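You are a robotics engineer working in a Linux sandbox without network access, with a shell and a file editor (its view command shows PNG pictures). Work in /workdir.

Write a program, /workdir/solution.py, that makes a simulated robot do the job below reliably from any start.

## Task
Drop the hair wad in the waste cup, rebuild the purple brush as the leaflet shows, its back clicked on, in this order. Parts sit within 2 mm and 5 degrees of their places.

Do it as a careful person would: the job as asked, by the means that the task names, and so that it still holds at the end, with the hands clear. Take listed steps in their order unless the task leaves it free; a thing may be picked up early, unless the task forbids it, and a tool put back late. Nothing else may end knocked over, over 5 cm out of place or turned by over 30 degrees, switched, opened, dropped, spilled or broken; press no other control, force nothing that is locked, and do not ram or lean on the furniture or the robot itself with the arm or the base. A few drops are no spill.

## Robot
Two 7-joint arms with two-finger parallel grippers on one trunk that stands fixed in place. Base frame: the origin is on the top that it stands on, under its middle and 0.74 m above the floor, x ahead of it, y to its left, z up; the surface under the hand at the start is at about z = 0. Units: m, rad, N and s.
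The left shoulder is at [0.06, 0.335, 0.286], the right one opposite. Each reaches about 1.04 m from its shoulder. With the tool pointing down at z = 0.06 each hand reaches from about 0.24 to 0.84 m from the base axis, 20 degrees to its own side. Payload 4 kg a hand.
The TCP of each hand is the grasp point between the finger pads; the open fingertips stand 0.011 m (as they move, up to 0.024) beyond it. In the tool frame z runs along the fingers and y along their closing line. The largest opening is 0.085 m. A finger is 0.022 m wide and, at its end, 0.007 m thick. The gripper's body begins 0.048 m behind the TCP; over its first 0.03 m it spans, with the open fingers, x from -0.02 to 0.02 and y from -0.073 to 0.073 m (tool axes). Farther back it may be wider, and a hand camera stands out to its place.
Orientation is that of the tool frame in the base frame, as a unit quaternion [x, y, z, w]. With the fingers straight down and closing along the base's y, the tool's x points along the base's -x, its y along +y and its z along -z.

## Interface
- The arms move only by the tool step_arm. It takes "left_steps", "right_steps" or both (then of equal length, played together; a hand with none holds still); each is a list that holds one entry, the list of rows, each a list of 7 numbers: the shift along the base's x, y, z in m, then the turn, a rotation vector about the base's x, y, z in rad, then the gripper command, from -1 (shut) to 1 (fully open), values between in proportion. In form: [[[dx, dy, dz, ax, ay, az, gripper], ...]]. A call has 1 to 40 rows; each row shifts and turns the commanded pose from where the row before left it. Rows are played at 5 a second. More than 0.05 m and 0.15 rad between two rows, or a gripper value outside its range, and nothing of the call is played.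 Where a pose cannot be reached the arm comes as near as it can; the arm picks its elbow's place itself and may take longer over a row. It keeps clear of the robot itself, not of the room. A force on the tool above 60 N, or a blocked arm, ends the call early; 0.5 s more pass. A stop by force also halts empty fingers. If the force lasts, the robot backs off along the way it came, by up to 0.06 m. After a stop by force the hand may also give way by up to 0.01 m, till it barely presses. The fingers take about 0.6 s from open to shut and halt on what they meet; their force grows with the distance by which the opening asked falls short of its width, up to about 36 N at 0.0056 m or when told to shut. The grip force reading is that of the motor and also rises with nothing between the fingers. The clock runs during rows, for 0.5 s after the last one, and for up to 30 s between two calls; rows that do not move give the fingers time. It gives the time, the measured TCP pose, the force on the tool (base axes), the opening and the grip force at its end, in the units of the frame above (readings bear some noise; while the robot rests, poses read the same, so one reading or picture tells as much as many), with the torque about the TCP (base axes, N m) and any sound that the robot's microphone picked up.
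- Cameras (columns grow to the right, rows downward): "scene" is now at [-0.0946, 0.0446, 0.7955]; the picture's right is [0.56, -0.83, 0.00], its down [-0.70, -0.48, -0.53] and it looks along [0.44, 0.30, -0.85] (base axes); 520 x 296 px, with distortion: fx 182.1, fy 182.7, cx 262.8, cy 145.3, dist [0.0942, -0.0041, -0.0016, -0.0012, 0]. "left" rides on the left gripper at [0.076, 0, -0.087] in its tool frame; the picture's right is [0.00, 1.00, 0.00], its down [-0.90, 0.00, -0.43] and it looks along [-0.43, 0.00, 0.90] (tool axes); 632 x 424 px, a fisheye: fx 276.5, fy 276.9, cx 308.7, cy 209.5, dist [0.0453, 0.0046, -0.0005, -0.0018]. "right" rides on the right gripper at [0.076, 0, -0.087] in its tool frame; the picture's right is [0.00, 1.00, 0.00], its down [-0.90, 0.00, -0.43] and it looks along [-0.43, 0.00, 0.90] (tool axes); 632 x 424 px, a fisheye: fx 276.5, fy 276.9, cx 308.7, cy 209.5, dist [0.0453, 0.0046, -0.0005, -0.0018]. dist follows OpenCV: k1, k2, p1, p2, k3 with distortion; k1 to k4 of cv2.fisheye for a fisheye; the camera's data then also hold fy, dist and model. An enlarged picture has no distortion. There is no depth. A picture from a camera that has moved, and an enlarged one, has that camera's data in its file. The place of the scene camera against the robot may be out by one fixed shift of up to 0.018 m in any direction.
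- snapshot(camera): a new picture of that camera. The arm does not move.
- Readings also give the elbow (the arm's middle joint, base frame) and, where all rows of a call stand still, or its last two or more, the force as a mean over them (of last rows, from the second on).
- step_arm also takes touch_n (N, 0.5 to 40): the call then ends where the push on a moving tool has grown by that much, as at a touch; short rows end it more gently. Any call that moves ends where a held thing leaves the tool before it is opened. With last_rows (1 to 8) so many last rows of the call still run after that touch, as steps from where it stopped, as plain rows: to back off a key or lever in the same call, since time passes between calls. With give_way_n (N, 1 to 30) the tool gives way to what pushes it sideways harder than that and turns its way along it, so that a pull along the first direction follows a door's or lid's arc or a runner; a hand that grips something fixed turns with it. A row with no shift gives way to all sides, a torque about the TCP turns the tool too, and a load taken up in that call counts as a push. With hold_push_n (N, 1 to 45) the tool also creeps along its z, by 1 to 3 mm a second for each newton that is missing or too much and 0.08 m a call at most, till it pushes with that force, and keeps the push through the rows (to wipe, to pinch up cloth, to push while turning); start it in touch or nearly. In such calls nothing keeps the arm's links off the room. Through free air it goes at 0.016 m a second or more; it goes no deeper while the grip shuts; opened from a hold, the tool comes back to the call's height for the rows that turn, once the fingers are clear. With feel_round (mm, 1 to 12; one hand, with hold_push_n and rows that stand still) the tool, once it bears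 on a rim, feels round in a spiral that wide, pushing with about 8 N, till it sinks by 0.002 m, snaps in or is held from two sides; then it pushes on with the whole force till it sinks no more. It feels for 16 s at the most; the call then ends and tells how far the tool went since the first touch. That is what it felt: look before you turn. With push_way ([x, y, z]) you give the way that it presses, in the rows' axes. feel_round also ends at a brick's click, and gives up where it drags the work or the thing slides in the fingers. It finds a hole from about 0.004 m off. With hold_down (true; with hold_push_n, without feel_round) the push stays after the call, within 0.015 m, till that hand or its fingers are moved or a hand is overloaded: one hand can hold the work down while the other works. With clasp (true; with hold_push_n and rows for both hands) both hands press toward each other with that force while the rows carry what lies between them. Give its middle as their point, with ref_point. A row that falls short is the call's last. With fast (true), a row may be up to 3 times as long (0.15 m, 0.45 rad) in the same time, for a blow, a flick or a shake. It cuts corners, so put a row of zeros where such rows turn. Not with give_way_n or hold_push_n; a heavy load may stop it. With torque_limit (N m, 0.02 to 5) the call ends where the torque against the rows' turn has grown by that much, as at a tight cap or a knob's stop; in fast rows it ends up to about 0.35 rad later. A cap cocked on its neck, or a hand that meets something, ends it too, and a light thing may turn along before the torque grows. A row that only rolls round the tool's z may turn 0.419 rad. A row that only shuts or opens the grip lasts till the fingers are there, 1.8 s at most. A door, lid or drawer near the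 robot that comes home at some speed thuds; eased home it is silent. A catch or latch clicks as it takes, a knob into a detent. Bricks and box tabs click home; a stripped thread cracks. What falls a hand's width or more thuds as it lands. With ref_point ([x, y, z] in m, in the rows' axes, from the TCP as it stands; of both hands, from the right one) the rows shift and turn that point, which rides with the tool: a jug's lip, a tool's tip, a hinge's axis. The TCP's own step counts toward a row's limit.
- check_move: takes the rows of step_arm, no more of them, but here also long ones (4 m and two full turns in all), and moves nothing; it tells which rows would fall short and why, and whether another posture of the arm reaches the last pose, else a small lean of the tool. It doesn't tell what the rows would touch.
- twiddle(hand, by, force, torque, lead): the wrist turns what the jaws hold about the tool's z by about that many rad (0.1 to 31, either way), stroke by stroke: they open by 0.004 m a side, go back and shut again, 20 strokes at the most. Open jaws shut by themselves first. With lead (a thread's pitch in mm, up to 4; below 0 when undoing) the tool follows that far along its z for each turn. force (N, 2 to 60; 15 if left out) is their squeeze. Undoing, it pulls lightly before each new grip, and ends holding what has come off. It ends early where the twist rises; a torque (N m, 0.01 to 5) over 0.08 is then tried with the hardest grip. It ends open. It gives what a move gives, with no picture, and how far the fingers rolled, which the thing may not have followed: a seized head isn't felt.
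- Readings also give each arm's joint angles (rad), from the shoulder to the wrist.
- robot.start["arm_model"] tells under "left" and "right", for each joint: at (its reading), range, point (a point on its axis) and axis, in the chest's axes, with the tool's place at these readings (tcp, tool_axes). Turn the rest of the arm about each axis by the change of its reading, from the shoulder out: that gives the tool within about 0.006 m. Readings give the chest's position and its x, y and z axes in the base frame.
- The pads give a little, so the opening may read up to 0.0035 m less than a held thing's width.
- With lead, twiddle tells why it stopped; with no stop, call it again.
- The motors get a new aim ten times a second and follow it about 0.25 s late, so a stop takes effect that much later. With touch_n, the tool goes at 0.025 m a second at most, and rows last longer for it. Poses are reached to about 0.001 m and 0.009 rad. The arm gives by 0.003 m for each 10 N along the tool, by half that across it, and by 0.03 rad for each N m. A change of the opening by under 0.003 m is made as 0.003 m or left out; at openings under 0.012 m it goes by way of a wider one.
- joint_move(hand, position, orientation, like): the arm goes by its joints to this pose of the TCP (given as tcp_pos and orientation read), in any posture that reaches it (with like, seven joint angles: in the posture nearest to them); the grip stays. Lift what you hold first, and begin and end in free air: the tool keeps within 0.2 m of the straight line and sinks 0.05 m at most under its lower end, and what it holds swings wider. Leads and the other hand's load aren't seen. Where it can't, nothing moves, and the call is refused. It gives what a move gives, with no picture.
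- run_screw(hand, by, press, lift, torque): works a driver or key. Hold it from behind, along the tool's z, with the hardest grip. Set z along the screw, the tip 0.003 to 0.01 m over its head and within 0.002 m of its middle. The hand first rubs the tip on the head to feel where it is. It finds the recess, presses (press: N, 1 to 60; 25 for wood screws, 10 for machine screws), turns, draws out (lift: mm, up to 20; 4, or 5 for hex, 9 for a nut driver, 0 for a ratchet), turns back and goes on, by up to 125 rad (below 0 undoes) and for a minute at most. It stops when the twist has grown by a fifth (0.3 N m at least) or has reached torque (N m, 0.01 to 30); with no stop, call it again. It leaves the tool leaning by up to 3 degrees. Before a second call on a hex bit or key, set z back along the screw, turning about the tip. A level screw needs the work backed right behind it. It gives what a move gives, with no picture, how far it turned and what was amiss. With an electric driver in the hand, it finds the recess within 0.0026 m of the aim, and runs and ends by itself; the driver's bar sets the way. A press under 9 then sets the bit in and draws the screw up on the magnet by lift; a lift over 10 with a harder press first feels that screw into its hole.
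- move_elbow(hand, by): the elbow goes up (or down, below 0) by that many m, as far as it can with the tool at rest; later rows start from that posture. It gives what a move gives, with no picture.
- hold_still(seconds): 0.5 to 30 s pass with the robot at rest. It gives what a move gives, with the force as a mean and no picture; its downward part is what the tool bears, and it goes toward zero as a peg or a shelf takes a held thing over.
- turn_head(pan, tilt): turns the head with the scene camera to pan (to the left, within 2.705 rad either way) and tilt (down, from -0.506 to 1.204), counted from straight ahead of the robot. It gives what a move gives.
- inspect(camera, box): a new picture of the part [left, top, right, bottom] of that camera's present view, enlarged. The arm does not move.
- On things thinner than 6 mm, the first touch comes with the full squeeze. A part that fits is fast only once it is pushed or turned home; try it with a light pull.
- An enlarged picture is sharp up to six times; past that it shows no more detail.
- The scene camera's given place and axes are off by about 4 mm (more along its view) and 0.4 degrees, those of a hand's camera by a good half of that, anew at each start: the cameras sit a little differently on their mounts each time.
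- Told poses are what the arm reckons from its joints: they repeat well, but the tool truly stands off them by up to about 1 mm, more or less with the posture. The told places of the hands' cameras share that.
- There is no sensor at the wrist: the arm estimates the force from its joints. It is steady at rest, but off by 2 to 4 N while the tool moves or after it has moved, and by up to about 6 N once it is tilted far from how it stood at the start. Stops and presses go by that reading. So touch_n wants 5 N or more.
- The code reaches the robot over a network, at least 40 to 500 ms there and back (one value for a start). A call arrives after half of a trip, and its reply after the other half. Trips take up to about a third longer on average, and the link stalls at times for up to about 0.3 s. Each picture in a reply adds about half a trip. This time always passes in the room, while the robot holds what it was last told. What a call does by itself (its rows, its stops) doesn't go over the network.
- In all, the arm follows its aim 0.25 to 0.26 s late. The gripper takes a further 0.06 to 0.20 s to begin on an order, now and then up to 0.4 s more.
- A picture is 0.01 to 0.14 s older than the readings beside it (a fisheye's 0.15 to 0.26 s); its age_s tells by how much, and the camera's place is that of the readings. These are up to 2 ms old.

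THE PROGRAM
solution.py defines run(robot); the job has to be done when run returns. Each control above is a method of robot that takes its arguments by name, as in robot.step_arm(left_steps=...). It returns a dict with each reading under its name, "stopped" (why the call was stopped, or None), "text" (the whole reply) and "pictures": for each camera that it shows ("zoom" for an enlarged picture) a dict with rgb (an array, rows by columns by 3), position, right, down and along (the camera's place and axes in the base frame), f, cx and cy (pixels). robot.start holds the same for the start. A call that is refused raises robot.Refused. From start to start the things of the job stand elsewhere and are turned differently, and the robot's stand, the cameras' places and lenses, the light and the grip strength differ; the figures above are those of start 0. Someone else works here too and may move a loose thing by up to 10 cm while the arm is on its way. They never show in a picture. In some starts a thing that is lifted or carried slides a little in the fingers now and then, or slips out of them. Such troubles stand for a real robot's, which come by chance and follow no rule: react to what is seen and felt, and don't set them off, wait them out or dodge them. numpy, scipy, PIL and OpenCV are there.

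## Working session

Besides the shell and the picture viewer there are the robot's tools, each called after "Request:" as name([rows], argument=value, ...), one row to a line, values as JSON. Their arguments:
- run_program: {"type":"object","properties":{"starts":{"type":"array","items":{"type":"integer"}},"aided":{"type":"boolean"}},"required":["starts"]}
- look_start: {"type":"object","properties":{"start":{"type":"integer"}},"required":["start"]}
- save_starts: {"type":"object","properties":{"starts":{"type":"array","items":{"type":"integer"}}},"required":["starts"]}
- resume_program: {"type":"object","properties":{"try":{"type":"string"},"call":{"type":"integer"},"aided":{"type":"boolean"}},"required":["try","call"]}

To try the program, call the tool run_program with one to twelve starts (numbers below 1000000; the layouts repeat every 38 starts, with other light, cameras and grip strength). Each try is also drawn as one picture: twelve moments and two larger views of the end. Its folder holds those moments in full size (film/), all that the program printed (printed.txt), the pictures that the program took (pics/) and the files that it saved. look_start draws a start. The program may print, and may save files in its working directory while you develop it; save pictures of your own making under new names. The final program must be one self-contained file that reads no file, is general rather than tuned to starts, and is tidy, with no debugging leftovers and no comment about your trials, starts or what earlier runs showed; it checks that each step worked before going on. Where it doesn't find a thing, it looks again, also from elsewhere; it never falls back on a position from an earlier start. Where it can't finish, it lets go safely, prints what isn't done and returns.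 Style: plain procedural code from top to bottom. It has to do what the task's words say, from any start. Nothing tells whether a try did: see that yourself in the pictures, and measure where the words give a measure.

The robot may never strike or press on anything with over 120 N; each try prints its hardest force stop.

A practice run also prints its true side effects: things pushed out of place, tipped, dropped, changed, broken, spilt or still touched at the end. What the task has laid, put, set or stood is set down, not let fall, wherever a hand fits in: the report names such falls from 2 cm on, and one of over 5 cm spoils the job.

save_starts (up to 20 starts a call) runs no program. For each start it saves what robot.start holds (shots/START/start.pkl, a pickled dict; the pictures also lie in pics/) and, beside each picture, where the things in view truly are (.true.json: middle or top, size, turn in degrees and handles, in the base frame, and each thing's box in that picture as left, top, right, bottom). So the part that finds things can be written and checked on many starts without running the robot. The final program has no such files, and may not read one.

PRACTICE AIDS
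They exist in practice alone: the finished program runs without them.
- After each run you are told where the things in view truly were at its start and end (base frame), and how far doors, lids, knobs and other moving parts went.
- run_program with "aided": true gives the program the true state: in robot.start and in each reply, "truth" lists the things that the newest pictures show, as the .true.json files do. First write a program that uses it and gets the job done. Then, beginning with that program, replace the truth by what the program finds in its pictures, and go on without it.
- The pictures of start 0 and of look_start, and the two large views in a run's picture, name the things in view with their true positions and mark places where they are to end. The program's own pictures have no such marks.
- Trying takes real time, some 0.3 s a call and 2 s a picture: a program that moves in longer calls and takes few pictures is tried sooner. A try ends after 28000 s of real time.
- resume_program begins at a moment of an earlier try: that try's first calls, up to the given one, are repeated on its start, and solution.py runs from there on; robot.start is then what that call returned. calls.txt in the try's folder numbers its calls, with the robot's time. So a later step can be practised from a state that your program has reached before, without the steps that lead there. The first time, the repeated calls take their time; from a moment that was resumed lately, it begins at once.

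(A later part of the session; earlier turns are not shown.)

```bash
cd /workdir; cat src/a_base.py src/b_see.py
```

```text
"""Drop the hair wad in the waste cup, then rebuild the purple brush: cushion, ten pin rows, back.

A pose is a pair (position, rotation matrix) in the base frame. A thing's own x runs along its
length and its z is up. Lengths are in m; angles are in degrees where they are written as numbers.
"""
import cv2
import numpy as np
from scipy.ndimage import gaussian_filter1d
from scipy.optimize import least_squares
from scipy.spatial.transform import Rotation

UP = np.array([0.0, 0.0, 1.0])
DOWN = np.diag([-1.0, 1.0, -1.0])
SHOULDER = {"left": np.array([0.06, 0.33, 0.286]), "right": np.array([0.06, -0.33, 0.286])}
WRIST = 0.3095                                  # from the wrist's centre to the TCP
NEAREST, FARTHEST = 0.252, 0.72                 # the wrist's reach from its shoulder
CAMERA = np.array([0.076, 0.0, -0.087])         # a hand camera's place in the tool frame

BOARD_TOP = 0.012
HALF = {"cushion": (0.0455, 0.026, 0.008), "back": (0.049, 0.029, 0.007), "row": (0.041, 0.002, 0.0155),
        "brush": (0.112, 0.022, 0.017), "wad": (0.041, 0.024, 0.011), "cup": (0.052, 0.052, 0.055)}
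# Per thing: how high over its support it is looked for, and the least score that counts as seen.
LOOKS = {"frame": (0.028, 0.5), "cushion": (0.011, 0.4), "back": (0.008, 0.55), "row": (0.031, 0.25),
         "brush": (0.014, 0.42), "wad": (0.012, 0.4), "cup": (0.055, 0.4)}
NECK, WAD_ON_BRUSH = np.array([-0.012, 0.0, 0.0]), np.array([0.073, 0.0, 0.025])    # in the brush's frame
GRIPS = {"cushion": (0.04, 0.056), "back": (0.05, 0.062), "row": (0.002, 0.0055), "brush": (0.013, 0.028),
         "wad": (0.03, 0.058)}                  # the openings that show a thing to be held
LEAN = 12                                       # the left hand's lean over the frame, to keep its wrist in reach
REST = {"left": np.array([0.34, 0.6, 0.25]), "right": np.array([0.32, -0.36, 0.25])}

SEEN = {}                                       # each thing's pose as last seen
NOW = {}                                        # the newest readings
SOUNDS = []                                     # what the microphone has picked up
TAKEN = {}                                      # for a hand that holds something: where, and how wide, it closed on it
OPENING = {"left": 0.085, "right": 0.085}       # the openings last asked for
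MOUNT = {"left": np.zeros(6), "right": np.zeros(6)}     # each hand camera's shift and turn on its mount


class Setback(Exception):
    """A step went wrong, and may be tried again."""


# ---------------------------------------------------------------- poses

def turn(vector):
    return Rotation.from_rotvec(vector).as_matrix()


def turn_between(a, b):
    return Rotation.from_matrix(b @ a.T).as_rotvec()


def yawed(degrees):
    return turn(UP * np.radians(degrees))


def yaw_of(R):
    return np.degrees(np.arctan2(R[1, 0], R[0, 0]))


def tilt_of(R):
    return np.degrees(np.arccos(np.clip(R[2, 2], -1, 1)))


def leaning(degrees):
    """The tool over a thing, closing across it, with the camera and the wrist toward its +x."""
    return yawed(180) @ turn([0, -np.radians(degrees), 0]) @ DOWN


def at(pose, points):
    """Points of a pose's own frame in the base frame."""
    return np.asarray(points, float) @ pose[1].T + pose[0]


def within(pose, points):
    """Points of the base frame in a pose's own frame."""
    return (np.asarray(points, float) - pose[0]) @ pose[1]


def shifted(pose, by):
    return pose[0] + by, pose[1]


def nudged(pose, change):
    """A pose shifted and turned in its own axes by six numbers."""
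    return at(pose, change[:3]), pose[1] @ turn(change[3:])


# ---------------------------------------------------------------- arms

def tcp(hand):
    return np.array(NOW[hand + "_tcp_pos"], float), Rotation.from_quat(NOW[hand + "_orientation"]).as_matrix()


def wrist(hand, pose):
    return at(pose, [0, 0, -WRIST]) - SHOULDER[hand]


def reach(hand, pose):
    return np.linalg.norm(wrist(hand, pose))


def bearing(hand, pose):
    return np.arctan2(*wrist(hand, pose)[1::-1])


def roll_and_lean(hand, pose):
    """The tool's turn about the vertical, wound as the last joint's range allows, and its lean."""
    axis = np.cross(-UP, pose[1][:, 2])
    sine = np.linalg.norm(axis)
    lean = axis * np.arctan2(sine, -pose[1][2, 2]) / max(sine, 1e-9)
    roll = np.radians(yaw_of(turn(-lean) @ pose[1] @ DOWN)) - bearing(hand, pose)
    return roll % (2 * np.pi) - 2 * np.pi + bearing(hand, pose), lean


def reachable(hand, pose):
    unwound = np.degrees(bearing(hand, pose) - roll_and_lean(hand, pose)[0])
    return NEAREST < reach(hand, pose) < FARTHEST and 15 < unwound < 345


def rows_between(hand, start, end, step):
    """Rows along a straight line, arched where the wrist would come too near its shoulder."""
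    (roll0, lean0), (roll1, lean1) = roll_and_lean(hand, start), roll_and_lean(hand, end)
    nearest = min(NEAREST + 0.004, reach(hand, start), reach(hand, end))
    swing = abs(roll1 - roll0) + np.linalg.norm(lean1 - lean0)
    count = int(max(np.linalg.norm(end[0] - start[0]) / step, swing / 0.14)) + 1
    while True:
        poses = [start]
        for t in np.arange(1, count) / count:
            R = turn(lean0 + t * (lean1 - lean0)) @ turn(UP * (roll0 + t * (roll1 - roll0))) @ DOWN
            pose = start[0] + t * (end[0] - start[0]), R
            while reach(hand, pose) < nearest - 0.001:
                pose = shifted(pose, 0.002 * UP)
            poses.append(pose)
        poses.append(end)
        rows = [np.r_[b[0] - a[0], turn_between(a[1], b[1])] for a, b in zip(poses, poses[1:])]
        if all(np.linalg.norm(row[:3]) < 0.049 and np.linalg.norm(row[3:]) < 0.148 for row in rows):
            return rows
        count += 1


def play(robot, hand, rows, **options):
    """Play rows; tell whether all of them ran."""
    command = float(np.clip(2 * OPENING[hand] / 0.085 - 1, -1, 1))
    rows = [[float(v) for v in row] + [command] for row in rows]
    for first in range(0, len(rows), 40):
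        reply = robot.step_arm(**{hand + "_steps": [rows[first:first + 40]]}, **options)
        NOW.update(reply)
        SOUNDS.append(str(reply.get("heard")))
        if NOW["stopped"]:
            return False
    return True


def go(robot, hand, *poses, step=0.04, **options):
    rows = []
    for start, end in zip((tcp(hand),) + poses, poses):
        rows += rows_between(hand, start, end, step)
    return play(robot, hand, rows, **options)


def grip(robot, hand, opening):
    OPENING[hand] = opening
    play(robot, hand, [np.zeros(6)])
    return NOW[hand + "_gripper_width"]


def unfold(robot, hand, pose):
    """Come down from the wall shelf, then go to a pose in the plain, elbow-up posture."""
    down = (pose[0] - tcp(hand)[0]) * [1, 0, 1]
    play(robot, hand, [np.r_[down / 8, 0, 0, 0]] * 8)
    side = -1 if hand == "left" else 1
    spin = np.pi - bearing(hand, pose) + roll_and_lean(hand, pose)[0]
    posture = [side * bearing(hand, pose), 0.2, 0.0, 1.7, 0.0, 1.25, side * spin]
    NOW.update(robot.joint_move(hand=hand, position=pose[0].tolist(), like=[float(q) for q in posture],
                                orientation=Rotation.from_matrix(pose[1]).as_quat().tolist()))
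    if NOW["stopped"]:
        raise Setback(f"the {hand} arm was stopped on its way")


# ---------------------------------------------------------------- pictures

def camera_pose(picture):
    axes = np.c_[picture["right"], picture["down"], picture["along"]]
    return nudged((np.array(picture["position"]), axes), picture.get("mount", MOUNT[picture["hand"]]))


def project(picture, points):
    x, y, z = np.moveaxis(within(camera_pose(picture), points), -1, 0)
    if picture.get("model") != "fisheye":
        return np.stack([picture["cx"] + picture["f"] * x / z, picture["cy"] + picture["f"] * y / z], -1)
    radius = np.hypot(x, y) + 1e-12
    angle = np.arctan2(radius, z)
    scale = angle * np.polyval(np.r_[picture["dist"][::-1], 1], angle ** 2) / radius
    return np.stack([picture["cx"] + picture["f"] * x * scale, picture["cy"] + picture["fy"] * y * scale], -1)


def colours(picture, pixels):
    """The colours at a two-dimensional array of pixel places."""
    return cv2.remap(picture["rgb"].astype(np.float32), pixels.astype(np.float32), None, cv2.INTER_LINEAR,
                     borderMode=cv2.BORDER_REPLICATE)


def in_view(picture, pixels):
    height, width = picture["rgb"].shape[:2]
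    u, v = pixels[..., 0], pixels[..., 1]
    inside = (u > 2) & (v > 2) & (u < width - 3) & (v < height - 3)
    if picture.get("model") == "fisheye":
        inside &= np.hypot(u - picture["cx"], v - picture["cy"]) < 1.13 * picture["f"]
    return inside


def look(robot, hand):
    play(robot, hand, [np.zeros(6)])
    return dict(robot.snapshot(camera=hand)["pictures"][hand], hand=hand, tool=tcp(hand))


def look_closely(robot, hand, points):
    """An enlarged picture round these points."""
    play(robot, hand, [np.zeros(6)])
    first = robot.start["pictures"][hand]
    then = np.array(robot.start[hand + "_tcp_pos"]), Rotation.from_quat(robot.start[hand + "_orientation"]).as_matrix()
    pixels = project(dict(first, hand=hand), at(then, within(tcp(hand), points)))
    size = np.array(first["rgb"].shape[1::-1])
    half = np.clip(np.ptp(pixels, axis=0).max() / 2 + 14, 53, size[1] / 2 - 1)
    middle = np.clip((pixels.min(0) + pixels.max(0)) / 2, half, size - half)
    box = [int(v) for v in np.r_[middle - half, middle + half]]
    return dict(robot.inspect(camera=hand, box=box)["pictures"]["zoom"], hand=hand, tool=tcp(hand))


# ---------------------------------------------------------------- finding things

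def ramp(value, low, high):
    return np.clip((value - low) / (high - low), 0, 1).astype(np.float32)


def tint_map(picture, tint):
    """How much each pixel of a whole picture has a tint, from 0 to 1."""
    maps = picture.setdefault("maps", {})
    if not maps:
        red, green, blue = np.moveaxis(np.log(cv2.GaussianBlur(picture["rgb"].astype(np.float32), (0, 0), 0.7) + 4), -1, 0)
        red, blue = red - green, blue - green
        light = green - cv2.medianBlur((40 * green).astype(np.uint8), 151) / 40
        grain = cv2.blur(np.abs(green - cv2.medianBlur(green, 5)), (7, 7))
        maps["red"] = ramp(red, 0.25, 0.45)
        maps["purple"] = ramp(np.minimum(red + blue, blue), -0.07, 0.13)
        maps["blue"] = ramp(blue - red, 0.1, 0.3)
        maps["yellow"] = ramp(blue, -0.2, -0.55) * ramp(blue, -0.85, -0.7) * ramp(light, -0.5, -0.1)
        maps["white"] = ramp(blue, -0.35, -0.05) * ramp(blue, 0.25, 0.15) * ramp(light, -0.5, 0.1)
        maps["hair"] = (ramp(light, -0.3, -0.7) * ramp(grain, 0.012, 0.03) * ramp(red - blue, 0.15, 0.3)
                        * ramp(red - blue, 1.0, 0.8))
        maps["litter"] = np.maximum.reduce([maps["red"], ramp(blue, 0.05, 0.15), ramp(blue, -0.5, -0.6), maps["hair"]])
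    return maps[tint]


def slab(x, y, half_length, half_width, middle=0.0):
    return (np.abs(x - middle) <= half_length) & (np.abs(y) <= half_width)


def pattern(name, x, y):
    """Where a thing shows which tint, seen from above: (tint, area with it, area without it)."""
    if name == "brush":
        shaft = slab(x, y, 0.04, 0.011, -0.07) | slab(x, y, 0.007, 0.011, 0.012)
        band = slab(x, y, 0.015, 0.009, -0.012)
        return [("yellow", shaft, slab(x, y, 0.07, 0.022, -0.05)), ("white", band, slab(x, y, 0.04, 0.018, -0.02))]
    if name == "cup":
        return [("blue", np.hypot(x, y) < 0.052, np.hypot(x, y) < 0.066)]
    if name == "frame":
        rim = slab(x, y, 0.049, 0.029) & ~slab(x, y, 0.043, 0.023)
        return [("purple", rim, slab(x, y, 0.056, 0.036)),
                ("purple", slab(x, y, 0.035, 0.011, -0.14), slab(x, y, 0.035, 0.025, -0.14))]
    tint, (length, width) = {"cushion": ("red", (0.0455, 0.026)), "back": ("purple", (0.049, 0.029)),
                             "wad": ("hair", (0.041, 0.024)), "row": ("white", (0.041, 0.002))}[name]
    margin = min(0.01, 2 * width)
    return [(tint, slab(x, y, length, width), slab(x, y, length + margin, width + margin))]


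def match(picture, name, centre, span, yaws, step):
    """The best level pose for a thing's pattern within a span round a centre, and its score."""
    size = int({"brush": 0.125, "frame": 0.18}.get(name, 0.07) / step)
    count = int(span / step) + size
    x, y = np.mgrid[-count:count + 1, -count:count + 1] * step
    pixels = project(picture, centre + np.stack([x, y, 0 * x], -1)).astype(np.float32)
    seen = in_view(picture, pixels)
    near = slice(count - size, count + size + 1)
    views = {tint: seen * cv2.remap(tint_map(picture, tint), pixels, None, cv2.INTER_LINEAR)
             for tint, _, _ in pattern(name, 0.0, 0.0)}
    best = -1.0, None
    for yaw in yaws:
        cos, sin = np.cos(np.radians(yaw)), np.sin(np.radians(yaw))
        parts = pattern(name, (cos * x + sin * y)[near, near], (cos * y - sin * x)[near, near])
        scores = 1.0
        for tint, inner, outer in parts:
            kernel = inner / inner.sum() - (outer & ~inner) / (outer & ~inner).sum()
            contrast = cv2.matchTemplate(views[tint], kernel.astype(np.float32), cv2.TM_CCORR)
            scores = scores * np.maximum(contrast, 0) ** (1 / len(parts))
        i, j = np.unravel_index(np.argmax(scores), scores.shape)
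        if scores[i, j] > best[0]:
            best = scores[i, j], (centre + [x[i + size, 0], y[0, j + size], 0], yawed(yaw))
    return best


def search(picture, name, near, span):
    """The level pose of a thing that lies within a span of a point, or None where it is not seen."""
    height, least = LOOKS[name]
    turns = {"cup": 1, "brush": 360, "frame": 360}.get(name, 180)
    _, (place, R) = match(picture, name, np.r_[near[:2], floor(near) + height], span, range(0, turns, 5), 0.003)
    if np.abs(place - near)[:2].max() > span - 0.004:
        return None
    ray = place - camera_pose(picture)[0]
    place = place + ray / ray[2] * (floor(place) + height - place[2])
    yaws = [0] if name == "cup" else yaw_of(R) + np.arange(-5, 5.1)
    score, pose = match(picture, name, place, 0.008, yaws, 0.001)
    return pose if score > least else None


# ---------------------------------------------------------------- measuring by edges

def outline(rings, eye, sides=(0, 1, 2, 3), hole=False):
    """Points on the silhouette of a stack of rectangles (half length, half width, height), seen from
    an eye in their own frame, each with its edge's direction and the way out of the material."""
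    rings = np.array(rings)
    edges = []
    for side in sides:
        axis, sign = side % 2, 1 if side < 2 else -1
        slope = (rings[:, axis] - sign * eye[axis]) / (eye[2] - rings[:, 2])
        ring = rings[np.argmin(slope) if hole else np.argmax(slope)]
        out, along = sign * np.eye(3)[axis], np.eye(3)[1 - axis]
        for t in np.linspace(-1, 1, 24 if axis else 14) * (rings[:, 1 - axis].min() - 0.005):
            edges.append([out * ring[axis] + along * t + UP * ring[2], along, -out if hole else out])
    return edges


def edges_of(name, eye, opening):
    """A thing's edges; the cushion is no wider than the opening of the fingers that squash it."""
    if name == "frame":
        edges = (outline([(0.049, 0.0292, 0.0)], eye, sides=(1, 3))
                 + outline([(0.0428, 0.024, 0.0), (0.0428, 0.024, -0.006)], eye, hole=True))
    elif name == "cushion":
        rings = np.array([(0.0457, 0.026, 0.008), (0.0457, 0.026, 0.0), (0.041, 0.0198, -0.008)])
        edges = outline(rings * [1, min(1.0, opening / 0.052), 1], eye)
    else:
        edges = outline([(0.0465, 0.0268, 0.007), (0.0478, 0.028, 0.0062), (0.0485, 0.0287, 0.004),
                         (0.0485, 0.0287, -0.007)], eye)
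    return np.moveaxis(np.array(edges), 1, 0)


def edge_tint(name, rgb):
    red, green, blue = np.moveaxis(rgb, -1, 0)
    if name == "cushion":
        return (red - np.maximum(green, blue)) / (red + green + 20)
    return (blue - green) / (blue + green + 20)


def trace(picture, name, pose, edges, span):
    """For each edge point the pixel, within a span across the edge, where the thing's tint ends;
    with the picture's way across the edge there, and whether the edge is clear."""
    points, along, out = edges
    pixels = project(picture, at(pose, points))
    tangent = project(picture, at(pose, points + 0.001 * along)) - pixels
    tangent /= np.linalg.norm(tangent, axis=1)[:, None]
    normal = tangent[:, ::-1] * [-1, 1]
    normal *= np.sign(np.sum(normal * (project(picture, at(pose, points + 0.001 * out)) - pixels), 1))[:, None]
    pitch = max(0.5, span * picture["f"] / np.linalg.norm(pose[0] - picture["position"]) / 14)
    offsets = np.arange(-26, 27) * pitch
    line = pixels[:, None] + offsets[:, None] * normal[:, None]
    profile = np.mean([colours(picture, line + k * tangent[:, None]) for k in (-3, -1.5, 0, 1.5, 3)], 0)
    tint = gaussian_filter1d(edge_tint(name, profile), 2, axis=1)
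    drop = tint[:, 6:-18] - tint[:, 18:-6]
    index = np.argmax(drop, 1) + 12
    window = np.take_along_axis(profile, (index[:, None] + np.arange(-10, 11))[..., None], 1) ** 2.2
    outside = window[:, -3:].mean(1, keepdims=True)
    contrast = window[:, :3].mean(1, keepdims=True) - outside
    share = np.clip(np.sum((window - outside) * contrast, 2) / (np.sum(contrast ** 2, 2) + 1e-9), 0, 1)
    found = pixels + (offsets[index] + (share.sum(1) - 10.5) * pitch)[:, None] * normal
    return found, normal, (drop.max(1) > 0.05) & in_view(picture, found)


def softened(misfits, span):
    """Misfits in units of their doubt, the large ones toned down. A whole edge is good to about 0.2 mm."""
    return misfits / (1 + (6 * misfits / span) ** 2) ** 0.25 / 0.001


def fit(pictures, name, guess, doubt, spans=(0.008, 0.004, 0.002, 0.001), mount_doubt=1e-6):
    """Fit a thing's pose, and the camera's place on its mount, to the thing's edges in pictures.
    The doubts are how far the guesses may be out. Gives the pose, the mount and the share of edge that fits."""
    start = np.r_[np.zeros(6), MOUNT[pictures[0]["hand"]]]
    doubts = np.r_[doubt, np.ones(6) * mount_doubt]
    state = start
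    for span in spans:
        pose, traced = nudged(guess, state[:6]), []
        for picture in pictures:
            picture = dict(picture, mount=state[6:])
            edges = edges_of(name, within(pose, camera_pose(picture)[0]), picture.get("squeezed", 0.085))
            scale = np.linalg.norm(pose[0] - picture["position"]) / picture["f"]
            traced.append((picture, edges[0], scale) + trace(picture, name, pose, edges, span))

        def misfits(values):
            moved = nudged(guess, values[:6])
            return np.concatenate([
                scale * np.sum((project(dict(seen, mount=values[6:]), at(moved, points)) - found) * normal, 1)[clear]
                for seen, points, scale, found, normal, clear in traced])

        state = least_squares(lambda values: np.r_[softened(misfits(values), span), (values - start) / doubts],
                              state, x_scale=np.minimum(doubts, 0.001)).x
    share = np.sum(np.abs(misfits(state)) < 0.0006) / sum(len(item[1]) for item in traced)
    return nudged(guess, state[:6]), state[6:], share


# ---------------------------------------------------------------- seeing pin rows

def greyness(rgb):
    """How much colours are of the rows' neutral grey, from 0 to 1."""
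    red, green, blue = np.moveaxis(rgb, -1, 0)
    return ramp((np.abs(red - green) + np.abs(blue - green)) / (green + 10), 0.45, 0.15) * ramp(green, 25, 60)


def sampled(picture, pose, x, y):
    """The colours on a grid in a pose's own level."""
    x, y = np.meshgrid(x, y, indexing="ij")
    return colours(picture, project(picture, at(pose, np.stack([x, y, 0 * x], -1))))


def spine_at(picture, pose):
    """The pose of a row that stands within 2 mm to either side of a pose, or None."""
    across = np.arange(-58, 59) * 0.0001
    profile = np.log(sampled(picture, pose, np.linspace(-0.036, 0.03, 23), across).min(-1) + 8).mean(0)
    left, middle, right = [np.correlate(profile, np.repeat(weights, 11) / 11 / sum(weights)) for weights in (
        [1, 1, 0, 0, 0, 0, 0], [0, 0, 1, 1, 1, 0, 0], [0, 0, 0, 0, 0, 1, 1])]
    best = np.argmax(2 * middle - left - right)
    if middle[best] - max(left[best], right[best]) < 0.15:
        return None
    return shifted(pose, pose[1][:, 1] * across[best + 38])


def bar_end(picture, point, half, way):
    """The pixel, near a point, where a grey bar of this half width ends, going up (-1) or down (1) the
    picture; and how clear that end is. A pin, being thin, may also lean to either side."""
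    along, across = np.mgrid[-130:131, -50:51] * 0.0001
    scale = picture["f"] / within(camera_pose(picture), point)[2]
    pixels = project(picture, point) + scale * np.stack([across, way * along], -1)
    x, y = along[110:-110, 22:-22], np.abs(across[110:-110, 22:-22])
    grey = greyness(colours(picture, pixels))
    before, beyond, beside = [cv2.matchTemplate(grey, (area / area.sum()).astype(np.float32), cv2.TM_CCORR) for area in (
        (y < half) & (x < 0), (y < half) & (x > 0), (np.abs(y - half - 0.0005) < 0.0003) & (x < 0))]
    scores = before - np.maximum(beyond, beside) if half < 0.001 else before * (before - beyond) * (np.arange(45) == 22)
    i, j = np.unravel_index(np.argmax(scores), scores.shape)
    return pixels[i + 20, j + 28], scores[i, j]


def fit_ends(picture, guess):
    """The pose of a row in the fingers, from its nearest pin's tip and the two ends of its spine."""
    points = np.array([[0.0375, 0.0, -0.0308], [0.041, 0.0, -0.003], [-0.041, 0.0, 0.0]])
    found, scores = zip(*[bar_end(picture, point, *bar) for point, bar in zip(
        at(guess, points), [(0.0006, -1), (0.0018, -1), (0.0012, 1)])])
    doubts = np.array([0.003, 0.0003, 0.003, 0.05, 0.06, 0.001])
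    blur = 0.001 * picture["f"]
    change = least_squares(lambda change: np.r_[
        (project(picture, at(nudged(guess, change), points)) - found).ravel() / blur, change / doubts],
        np.zeros(6), x_scale=doubts).x
    return nudged(guess, change), scores, found
```

```bash
cd /workdir; cat src/c_plan.py src/d_wad.py
```

```text
# ---------------------------------------------------------------- the table and what is on it

def floor(points):
    """The height of the frame, the board or the table under these points."""
    if "frame" not in SEEN:
        return BOARD_TOP
    x, y, _ = np.moveaxis(within(SEEN["frame"], points), -1, 0)
    return np.select([slab(x, y, 0.049, 0.029), slab(x, y + 0.055, 0.35, 0.12, -0.0445)], [0.04, BOARD_TOP], 0.0)


def holder(index):
    """The pose of a holder's top, with x pointing away from the frame."""
    return nudged(SEEN["frame"], np.array([0.0355 - 0.042 * index, -0.107, -0.015, 0, 0, -np.pi / 2]))


def handle():
    return shifted(SEEN["frame"], SEEN["frame"][1] @ [-0.115, 0.0, 0.003]), (0.066, 0.015, 0.009)


def obstacles(*but):
    """Boxes (pose, half sizes) round the fixtures and the loose things."""
    frame = SEEN["frame"]
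    boxes = [((at(frame, middle), frame[1]), half) for middle, half in [
        ([0.0, 0.0, -0.014], (0.055, 0.034, 0.014)),                # the cradle
        ([-0.13, 0.0, -0.014], (0.016, 0.021, 0.017)),              # the handle's rest
        ([-0.05, -0.4, 0.1], (0.3, 0.2, 0.15))]]                    # the leaflet
    boxes += [handle()] + [(holder(index), (0.045, 0.006, 0.018)) for index in range(10)]
    return boxes + [(pose, HALF[name]) for name, pose in SEEN.items() if name in HALF and name not in but]


def gap(points, boxes):
    """The least distance of points from boxes; below zero inside one."""
    return min(np.max(np.abs(within(pose, points)) - half, axis=1).min() for pose, half in boxes)


def block(half, count=9):
    """A grid of points that fills a box."""
    return np.stack(np.meshgrid(*[np.linspace(-1, 1, n) for n in (count, count, 3)]), -1).reshape(-1, 3) * half


def fingertip(opening):
    """How far the fingertips stand beyond the TCP."""
    return np.sqrt(0.057 ** 2 - (opening / 2 - 0.0063) ** 2) - 0.033


def fingers(opening):
    """Points on the fingers, which thicken away from their tips, in the tool frame."""
    return np.array([[x, side * (opening / 2 + y * (0.007 + 0.45 * back)), fingertip(opening) - back]
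                     for x in (-0.011, 0.0, 0.011) for side in (-1, 1) for y in (0.0, 0.5, 1.0)
                     for back in (0.0, 0.01, 0.02, 0.03, 0.045)])


def gripping(pose, point, lean, width):
    """The tool's pose with its fingertips, shut on this width, at a point of a thing."""
    R = pose[1] @ leaning(lean)
    return at(pose, point) - R[:, 2] * fingertip(width), R


def reversed_(pose):
    return pose[0], pose[1] @ yawed(180)


def carrying(held, pose):
    """The tool's pose that brings a thing, held at a pose in the tool frame, to a pose."""
    R = pose[1] @ held[1].T
    return pose[0] - R @ held[0], R


def relative(tool, pose):
    return within(tool, pose[0]), tool[1].T @ pose[1]


def best_grasp(hand, name, options, opening):
    """Of (cost, tool pose) options the cheapest that is in reach, with room for the fingers; or None."""
    boxes, ranked = obstacles(name), []
    for cost, tool in options:
        if reachable(hand, tool) and reachable(hand, nudged(tool, np.array([0, 0, -0.04, 0, 0, 0]))):
            room = min(gap(at(tool, fingers(opening) - [0, 0, back]), boxes) for back in (0.0, 0.015, 0.03))
            if room > 0.001:
                ranked.append((cost + 500 * max(0.0, 0.008 - room), tool))
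    return min(ranked, key=lambda item: item[0])[1] if ranked else None


# ---------------------------------------------------------------- moving about and looking round

def travel(robot, hand, pose, height=0.13):
    """Up to a height, across, and down to a pose."""
    here = tcp(hand)
    way = [shifted(end, UP * (height - end[0][2])) for end in (here, pose) if end[0][2] < height - 0.002]
    if not go(robot, hand, *way, pose):
        go(robot, hand, shifted(tcp(hand), 0.03 * UP))
        raise Setback(f"the {hand} arm was stopped on its way")


def rest(robot, hand):
    if np.linalg.norm(tcp(hand)[0] - REST[hand]) > 0.02:
        travel(robot, hand, (REST[hand], leaning(0)), 0.16)


def viewpoint(hand, pose, lean, distance):
    """The tool's pose that shows a thing clear of the fingers, from as near as the arm gets."""
    R = pose[1] @ leaning(lean)
    for far in np.arange(distance, 0.4, 0.01):
        tool = pose[0] - R @ (CAMERA + far * np.array([-0.26, 0.0, 0.966])), R
        if reachable(hand, tool):
            return far, tool
    return np.inf, None


def go_to_view(robot, hand, pose, distance):
    options = [(viewpoint(hand, end, lean, distance), lean) for end in (pose, reversed_(pose)) for lean in (12, 0, -15, 30)]
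    (far, tool), _ = min(options, key=lambda item: item[0][0] + 0.001 * abs(item[1] - 10))
    if tool is None:
        raise Setback(f"the {hand} hand can't get a view")
    travel(robot, hand, tool)


def survey(robot, names, spots=((0.335, 0.47), (0.335, 0.12), (0.4, 0.7), (0.45, -0.1), (0.27, 0.3), (0.45, 0.3))):
    """Look over the table from above, from one spot after another, till these things are seen."""
    for x, y in spots:
        missing = [name for name in names if name not in SEEN]
        if not missing:
            return
        rest(robot, "right")
        travel(robot, "left", (np.array([x, y, 0.27]), leaning(0)))
        picture = look(robot, "left")
        for name in missing:
            pose = search(picture, name, np.array([x, y, 0.0]), 0.3)
            if pose is not None:
                SEEN[name] = pose
    missing = [name for name in names if name not in SEEN]
    if missing:
        raise Setback("not found: " + ", ".join(missing))


def find(robot, hand, name, distance=0.2):
    """Look at a thing from close by, following it if it is not where it was."""
    survey(robot, [name])
    for _ in range(3):
        before = SEEN[name]
        go_to_view(robot, hand, before, distance)
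        picture = look(robot, hand)
        if name == "cushion":
            SEEN["back"] = search(picture, "back", before[0], 0.13) or SEEN["back"]
        pose = search(picture, name, before[0], 0.13)
        if pose is None:
            break
        if name in ("cushion", "back", "wad") and pose[1][:, 0] @ before[1][:, 0] < 0:
            pose = reversed_(pose)
        SEEN[name] = pose
        if np.linalg.norm((pose[0] - before[0])[:2]) < 0.025:
            return pose
    del SEEN[name]
    raise Setback(f"lost sight of the {name}")


def calibrate(robot):
    """Find how the left camera sits on its mount, from views of the frame all round."""
    frame, pictures = SEEN["frame"], []
    for yaw, lean, distance, aside in (180, -10, 0.18, 0.0), (-90, 15, 0.17, -0.085), (-90, 15, 0.17, 0.085), (0, LEAN, 0.15, 0.0):
        tool = viewpoint("left", (at(frame, [aside, 0.0, 0.0]), frame[1] @ yawed(yaw)), lean, distance)[1]
        if tool is not None:
            travel(robot, "left", tool, 0.1)
            pictures.append(look_closely(robot, "left", at(frame, block((0.06, 0.04, 0.0)))))
    pose, mount, share = fit(pictures, "frame", frame, [0.01, 0.01, 0.0003, 0.001, 0.001, 0.05],
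                             (0.006, 0.004, 0.002, 0.001, 0.001), np.array([0.003] * 3 + [0.004] * 3))
    if share < 0.6:
        del SEEN["frame"]
        raise Setback("the views of the frame don't agree")
    SEEN["frame"], MOUNT["left"] = pose, mount


def free_spot(robot):
    """A bare place on the table beside the board, long enough for the brush, that both hands reach."""
    beside = at(SEEN["frame"], [-0.5, -0.18, 0.0]) * [1, 1, 0]
    rest(robot, "right")
    travel(robot, "left", (beside + [-0.03, 0.03, 0.27], leaning(0)))
    picture = look(robot, "left")
    offsets = sorted(((x, y) for x in np.arange(-0.08, 0.1, 0.02) for y in np.arange(-0.12, 0.03, 0.02)), key=np.linalg.norm)
    for x, y in offsets:
        spot = beside + [x, y, 0.0]
        area = spot + block((0.13, 0.07, 0.0), 30)
        pixels = project(picture, area)[None].astype(np.float32)
        littered = cv2.remap(tint_map(picture, "litter"), pixels, None, cv2.INTER_LINEAR) * in_view(picture, pixels)
        far_end = spot + [0.08, 0.0, 0.05], leaning(0)
        if littered.mean() < 0.004 and not floor(area).any() and reachable("left", far_end):
            return spot
    raise Setback("no free place on the table")


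# ---------------------------------------------------------------- taking and putting down

def close_on(robot, hand, tool, opening, widths):
    """Come down along the fingers to a tool pose and grip; the width must be within these bounds."""
    grip(robot, hand, opening)
    above = nudged(tool, np.array([0, 0, -0.04, 0, 0, 0]))
    travel(robot, hand, above, min(tcp(hand)[0][2], 0.13))
    go(robot, hand, tool, step=0.005, touch_n=7)
    if within(tool, tcp(hand)[0])[2] > -0.004 and widths[0] < grip(robot, hand, 0.0) < widths[1]:
        TAKEN[hand] = tcp(hand), opening
        return
    let_go(robot, hand, opening)
    raise Setback(f"the {hand} hand missed its grip")


def holds(hand, widths):
    return widths[0] < NOW[hand + "_gripper_width"] < widths[1]


def let_go(robot, hand, opening):
    TAKEN.pop(hand, None)
    grip(robot, hand, opening)
    go(robot, hand, nudged(tcp(hand), np.array([0, 0, -0.045, 0, 0, 0])), step=0.015)


def set_down(robot, hand, tool, opening):
    """Lower what is held to a tool pose, or till it touches, and let go."""
    go(robot, hand, shifted(tool, 0.012 * UP), step=0.005, touch_n=8)
    go(robot, hand, shifted(tool, -0.006 * UP), step=0.002, touch_n=6)
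    let_go(robot, hand, opening)


def put_back(robot):
    """Set down whatever the hands still hold where they took it."""
    for hand, (tool, opening) in list(TAKEN.items()):
        if grip(robot, hand, 0.0) > 0.002:
            here = tcp(hand)
            go(robot, hand, *[shifted(end, UP * (0.11 - end[0][2])) for end in (here, tool)])
            set_down(robot, hand, tool, opening)
        TAKEN.pop(hand, None)


# ---------------------------------------------------------------- the hair wad

def take_neck(robot, hand, leans):
    options = [(cost, gripping(pose, NECK * sign - UP * (0.009 - 0.00016 * abs(lean)), lean, 0.02))
               for cost, (pose, sign, lean) in enumerate(leans)]
    tool = best_grasp(hand, "brush", options, 0.05)
    if tool is None:
        raise Setback("no room to grip the brush")
    close_on(robot, hand, tool, 0.05, GRIPS["brush"])


def move_brush(robot, brush, goal):
    """Carry the yellow brush by its neck to a pose."""
    take_neck(robot, "left", [(brush, 1, 0), (brush, 1, 15), (brush, 1, -15), (reversed_(brush), -1, 0)])
    here = tcp("left")
    there = carrying(relative(here, brush), goal)
    carry(robot, "left", "brush", shifted(there, 0.04 * UP), 0.105)
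    set_down(robot, "left", there, 0.05)
    SEEN["brush"] = goal


def carry(robot, hand, name, pose, height):
    """Travel with a thing in the hand; it counts as unseen from here on."""
    SEEN.pop(name, None)
    travel(robot, hand, pose, height)
    if not holds(hand, GRIPS[name]):
        raise Setback(f"the {name} slipped out")


def wad_on(picture, brush):
    return match(picture, "wad", at(brush, WAD_ON_BRUSH), 0.012, [yaw_of(brush[1])], 0.002)[0] > LOOKS["wad"][1]


def pull_wad(robot, brush):
    """The right hand holds the brush down while the left lifts the wad off it."""
    travel(robot, "left", (at(brush, [0.12, 0.1, 0.15]), leaning(0)))
    take_neck(robot, "right", [(reversed_(brush), -1, 25)])
    try:
        tool = gripping(brush, WAD_ON_BRUSH * [1, 1, 0] + 0.014 * UP, 0, 0.049)
        close_on(robot, "left", tool, 0.085, GRIPS["wad"])
        go(robot, "left", shifted(tool, 0.05 * UP), step=0.005)
    finally:
        let_go(robot, "right", 0.05)
        rest(robot, "right")


def take_loose_wad(robot):
    wad = find(robot, "left", "wad")
    options = [(abs(lean) / 10, gripping(end, -0.008 * UP, lean, 0.049))
               for end in (wad, reversed_(wad)) for lean in (0, 15, -15, 30, -30)]
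    tool = best_grasp("left", "wad", options, 0.08)
    if tool is None:
        raise Setback("no room to grip the wad")
    close_on(robot, "left", tool, 0.08, GRIPS["wad"])


def wad_in_cup(robot):
    cup = find(robot, "left", "cup")
    picture = look(robot, "left")
    pixels = project(picture, cup[0] - 0.03 * UP + block((0.025, 0.025, 0.0), 20))[None].astype(np.float32)
    return cv2.remap(tint_map(picture, "blue"), pixels, None, cv2.INTER_LINEAR).mean() < 0.6


def drop_wad(robot):
    carry(robot, "left", "wad", shifted(tcp("left"), 0.01 * UP), 0.0)
    cup = find(robot, "left", "cup", 0.22)
    tool = np.r_[cup[0][:2], floor(cup[0]) + 0.078], tcp("left")[1]
    carry(robot, "left", "wad", shifted(tool, 0.03 * UP), 0.12)
    go(robot, "left", tool, step=0.005, touch_n=6)
    let_go(robot, "left", 0.065)


def bin_wad(robot, home):
    """One go at getting the wad, from wherever it is, into the cup. Notes the brush's own place."""
    brush = find(robot, "left", "brush", 0.26)
    if wad_on(look(robot, "left"), brush):
        if not home or floor(brush[0]) or abs(yaw_of(brush[1])) > 20:
            spot = free_spot(robot)
            brush = find(robot, "left", "brush", 0.26)
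            home[:] = home or [brush]
            move_brush(robot, brush, (spot + UP * LOOKS["brush"][0], np.eye(3)))
            brush = find(robot, "left", "brush", 0.26)
        pull_wad(robot, brush)
        drop_wad(robot)
    elif not wad_in_cup(robot):
        take_loose_wad(robot)
        drop_wad(robot)
    if not wad_in_cup(robot):
        raise Setback("the wad is not in the cup")


def return_brush(robot, home):
    for moved in (False, True) if home else ():
        brush = find(robot, "left", "brush", 0.26)
        if np.linalg.norm((brush[0] - home[0][0])[:2]) < 0.02 and brush[1][:, 0] @ home[0][1][:, 0] > 0.97:
            return
        if moved:
            raise Setback("the yellow brush is not back in its place")
        move_brush(robot, brush, home[0])
```

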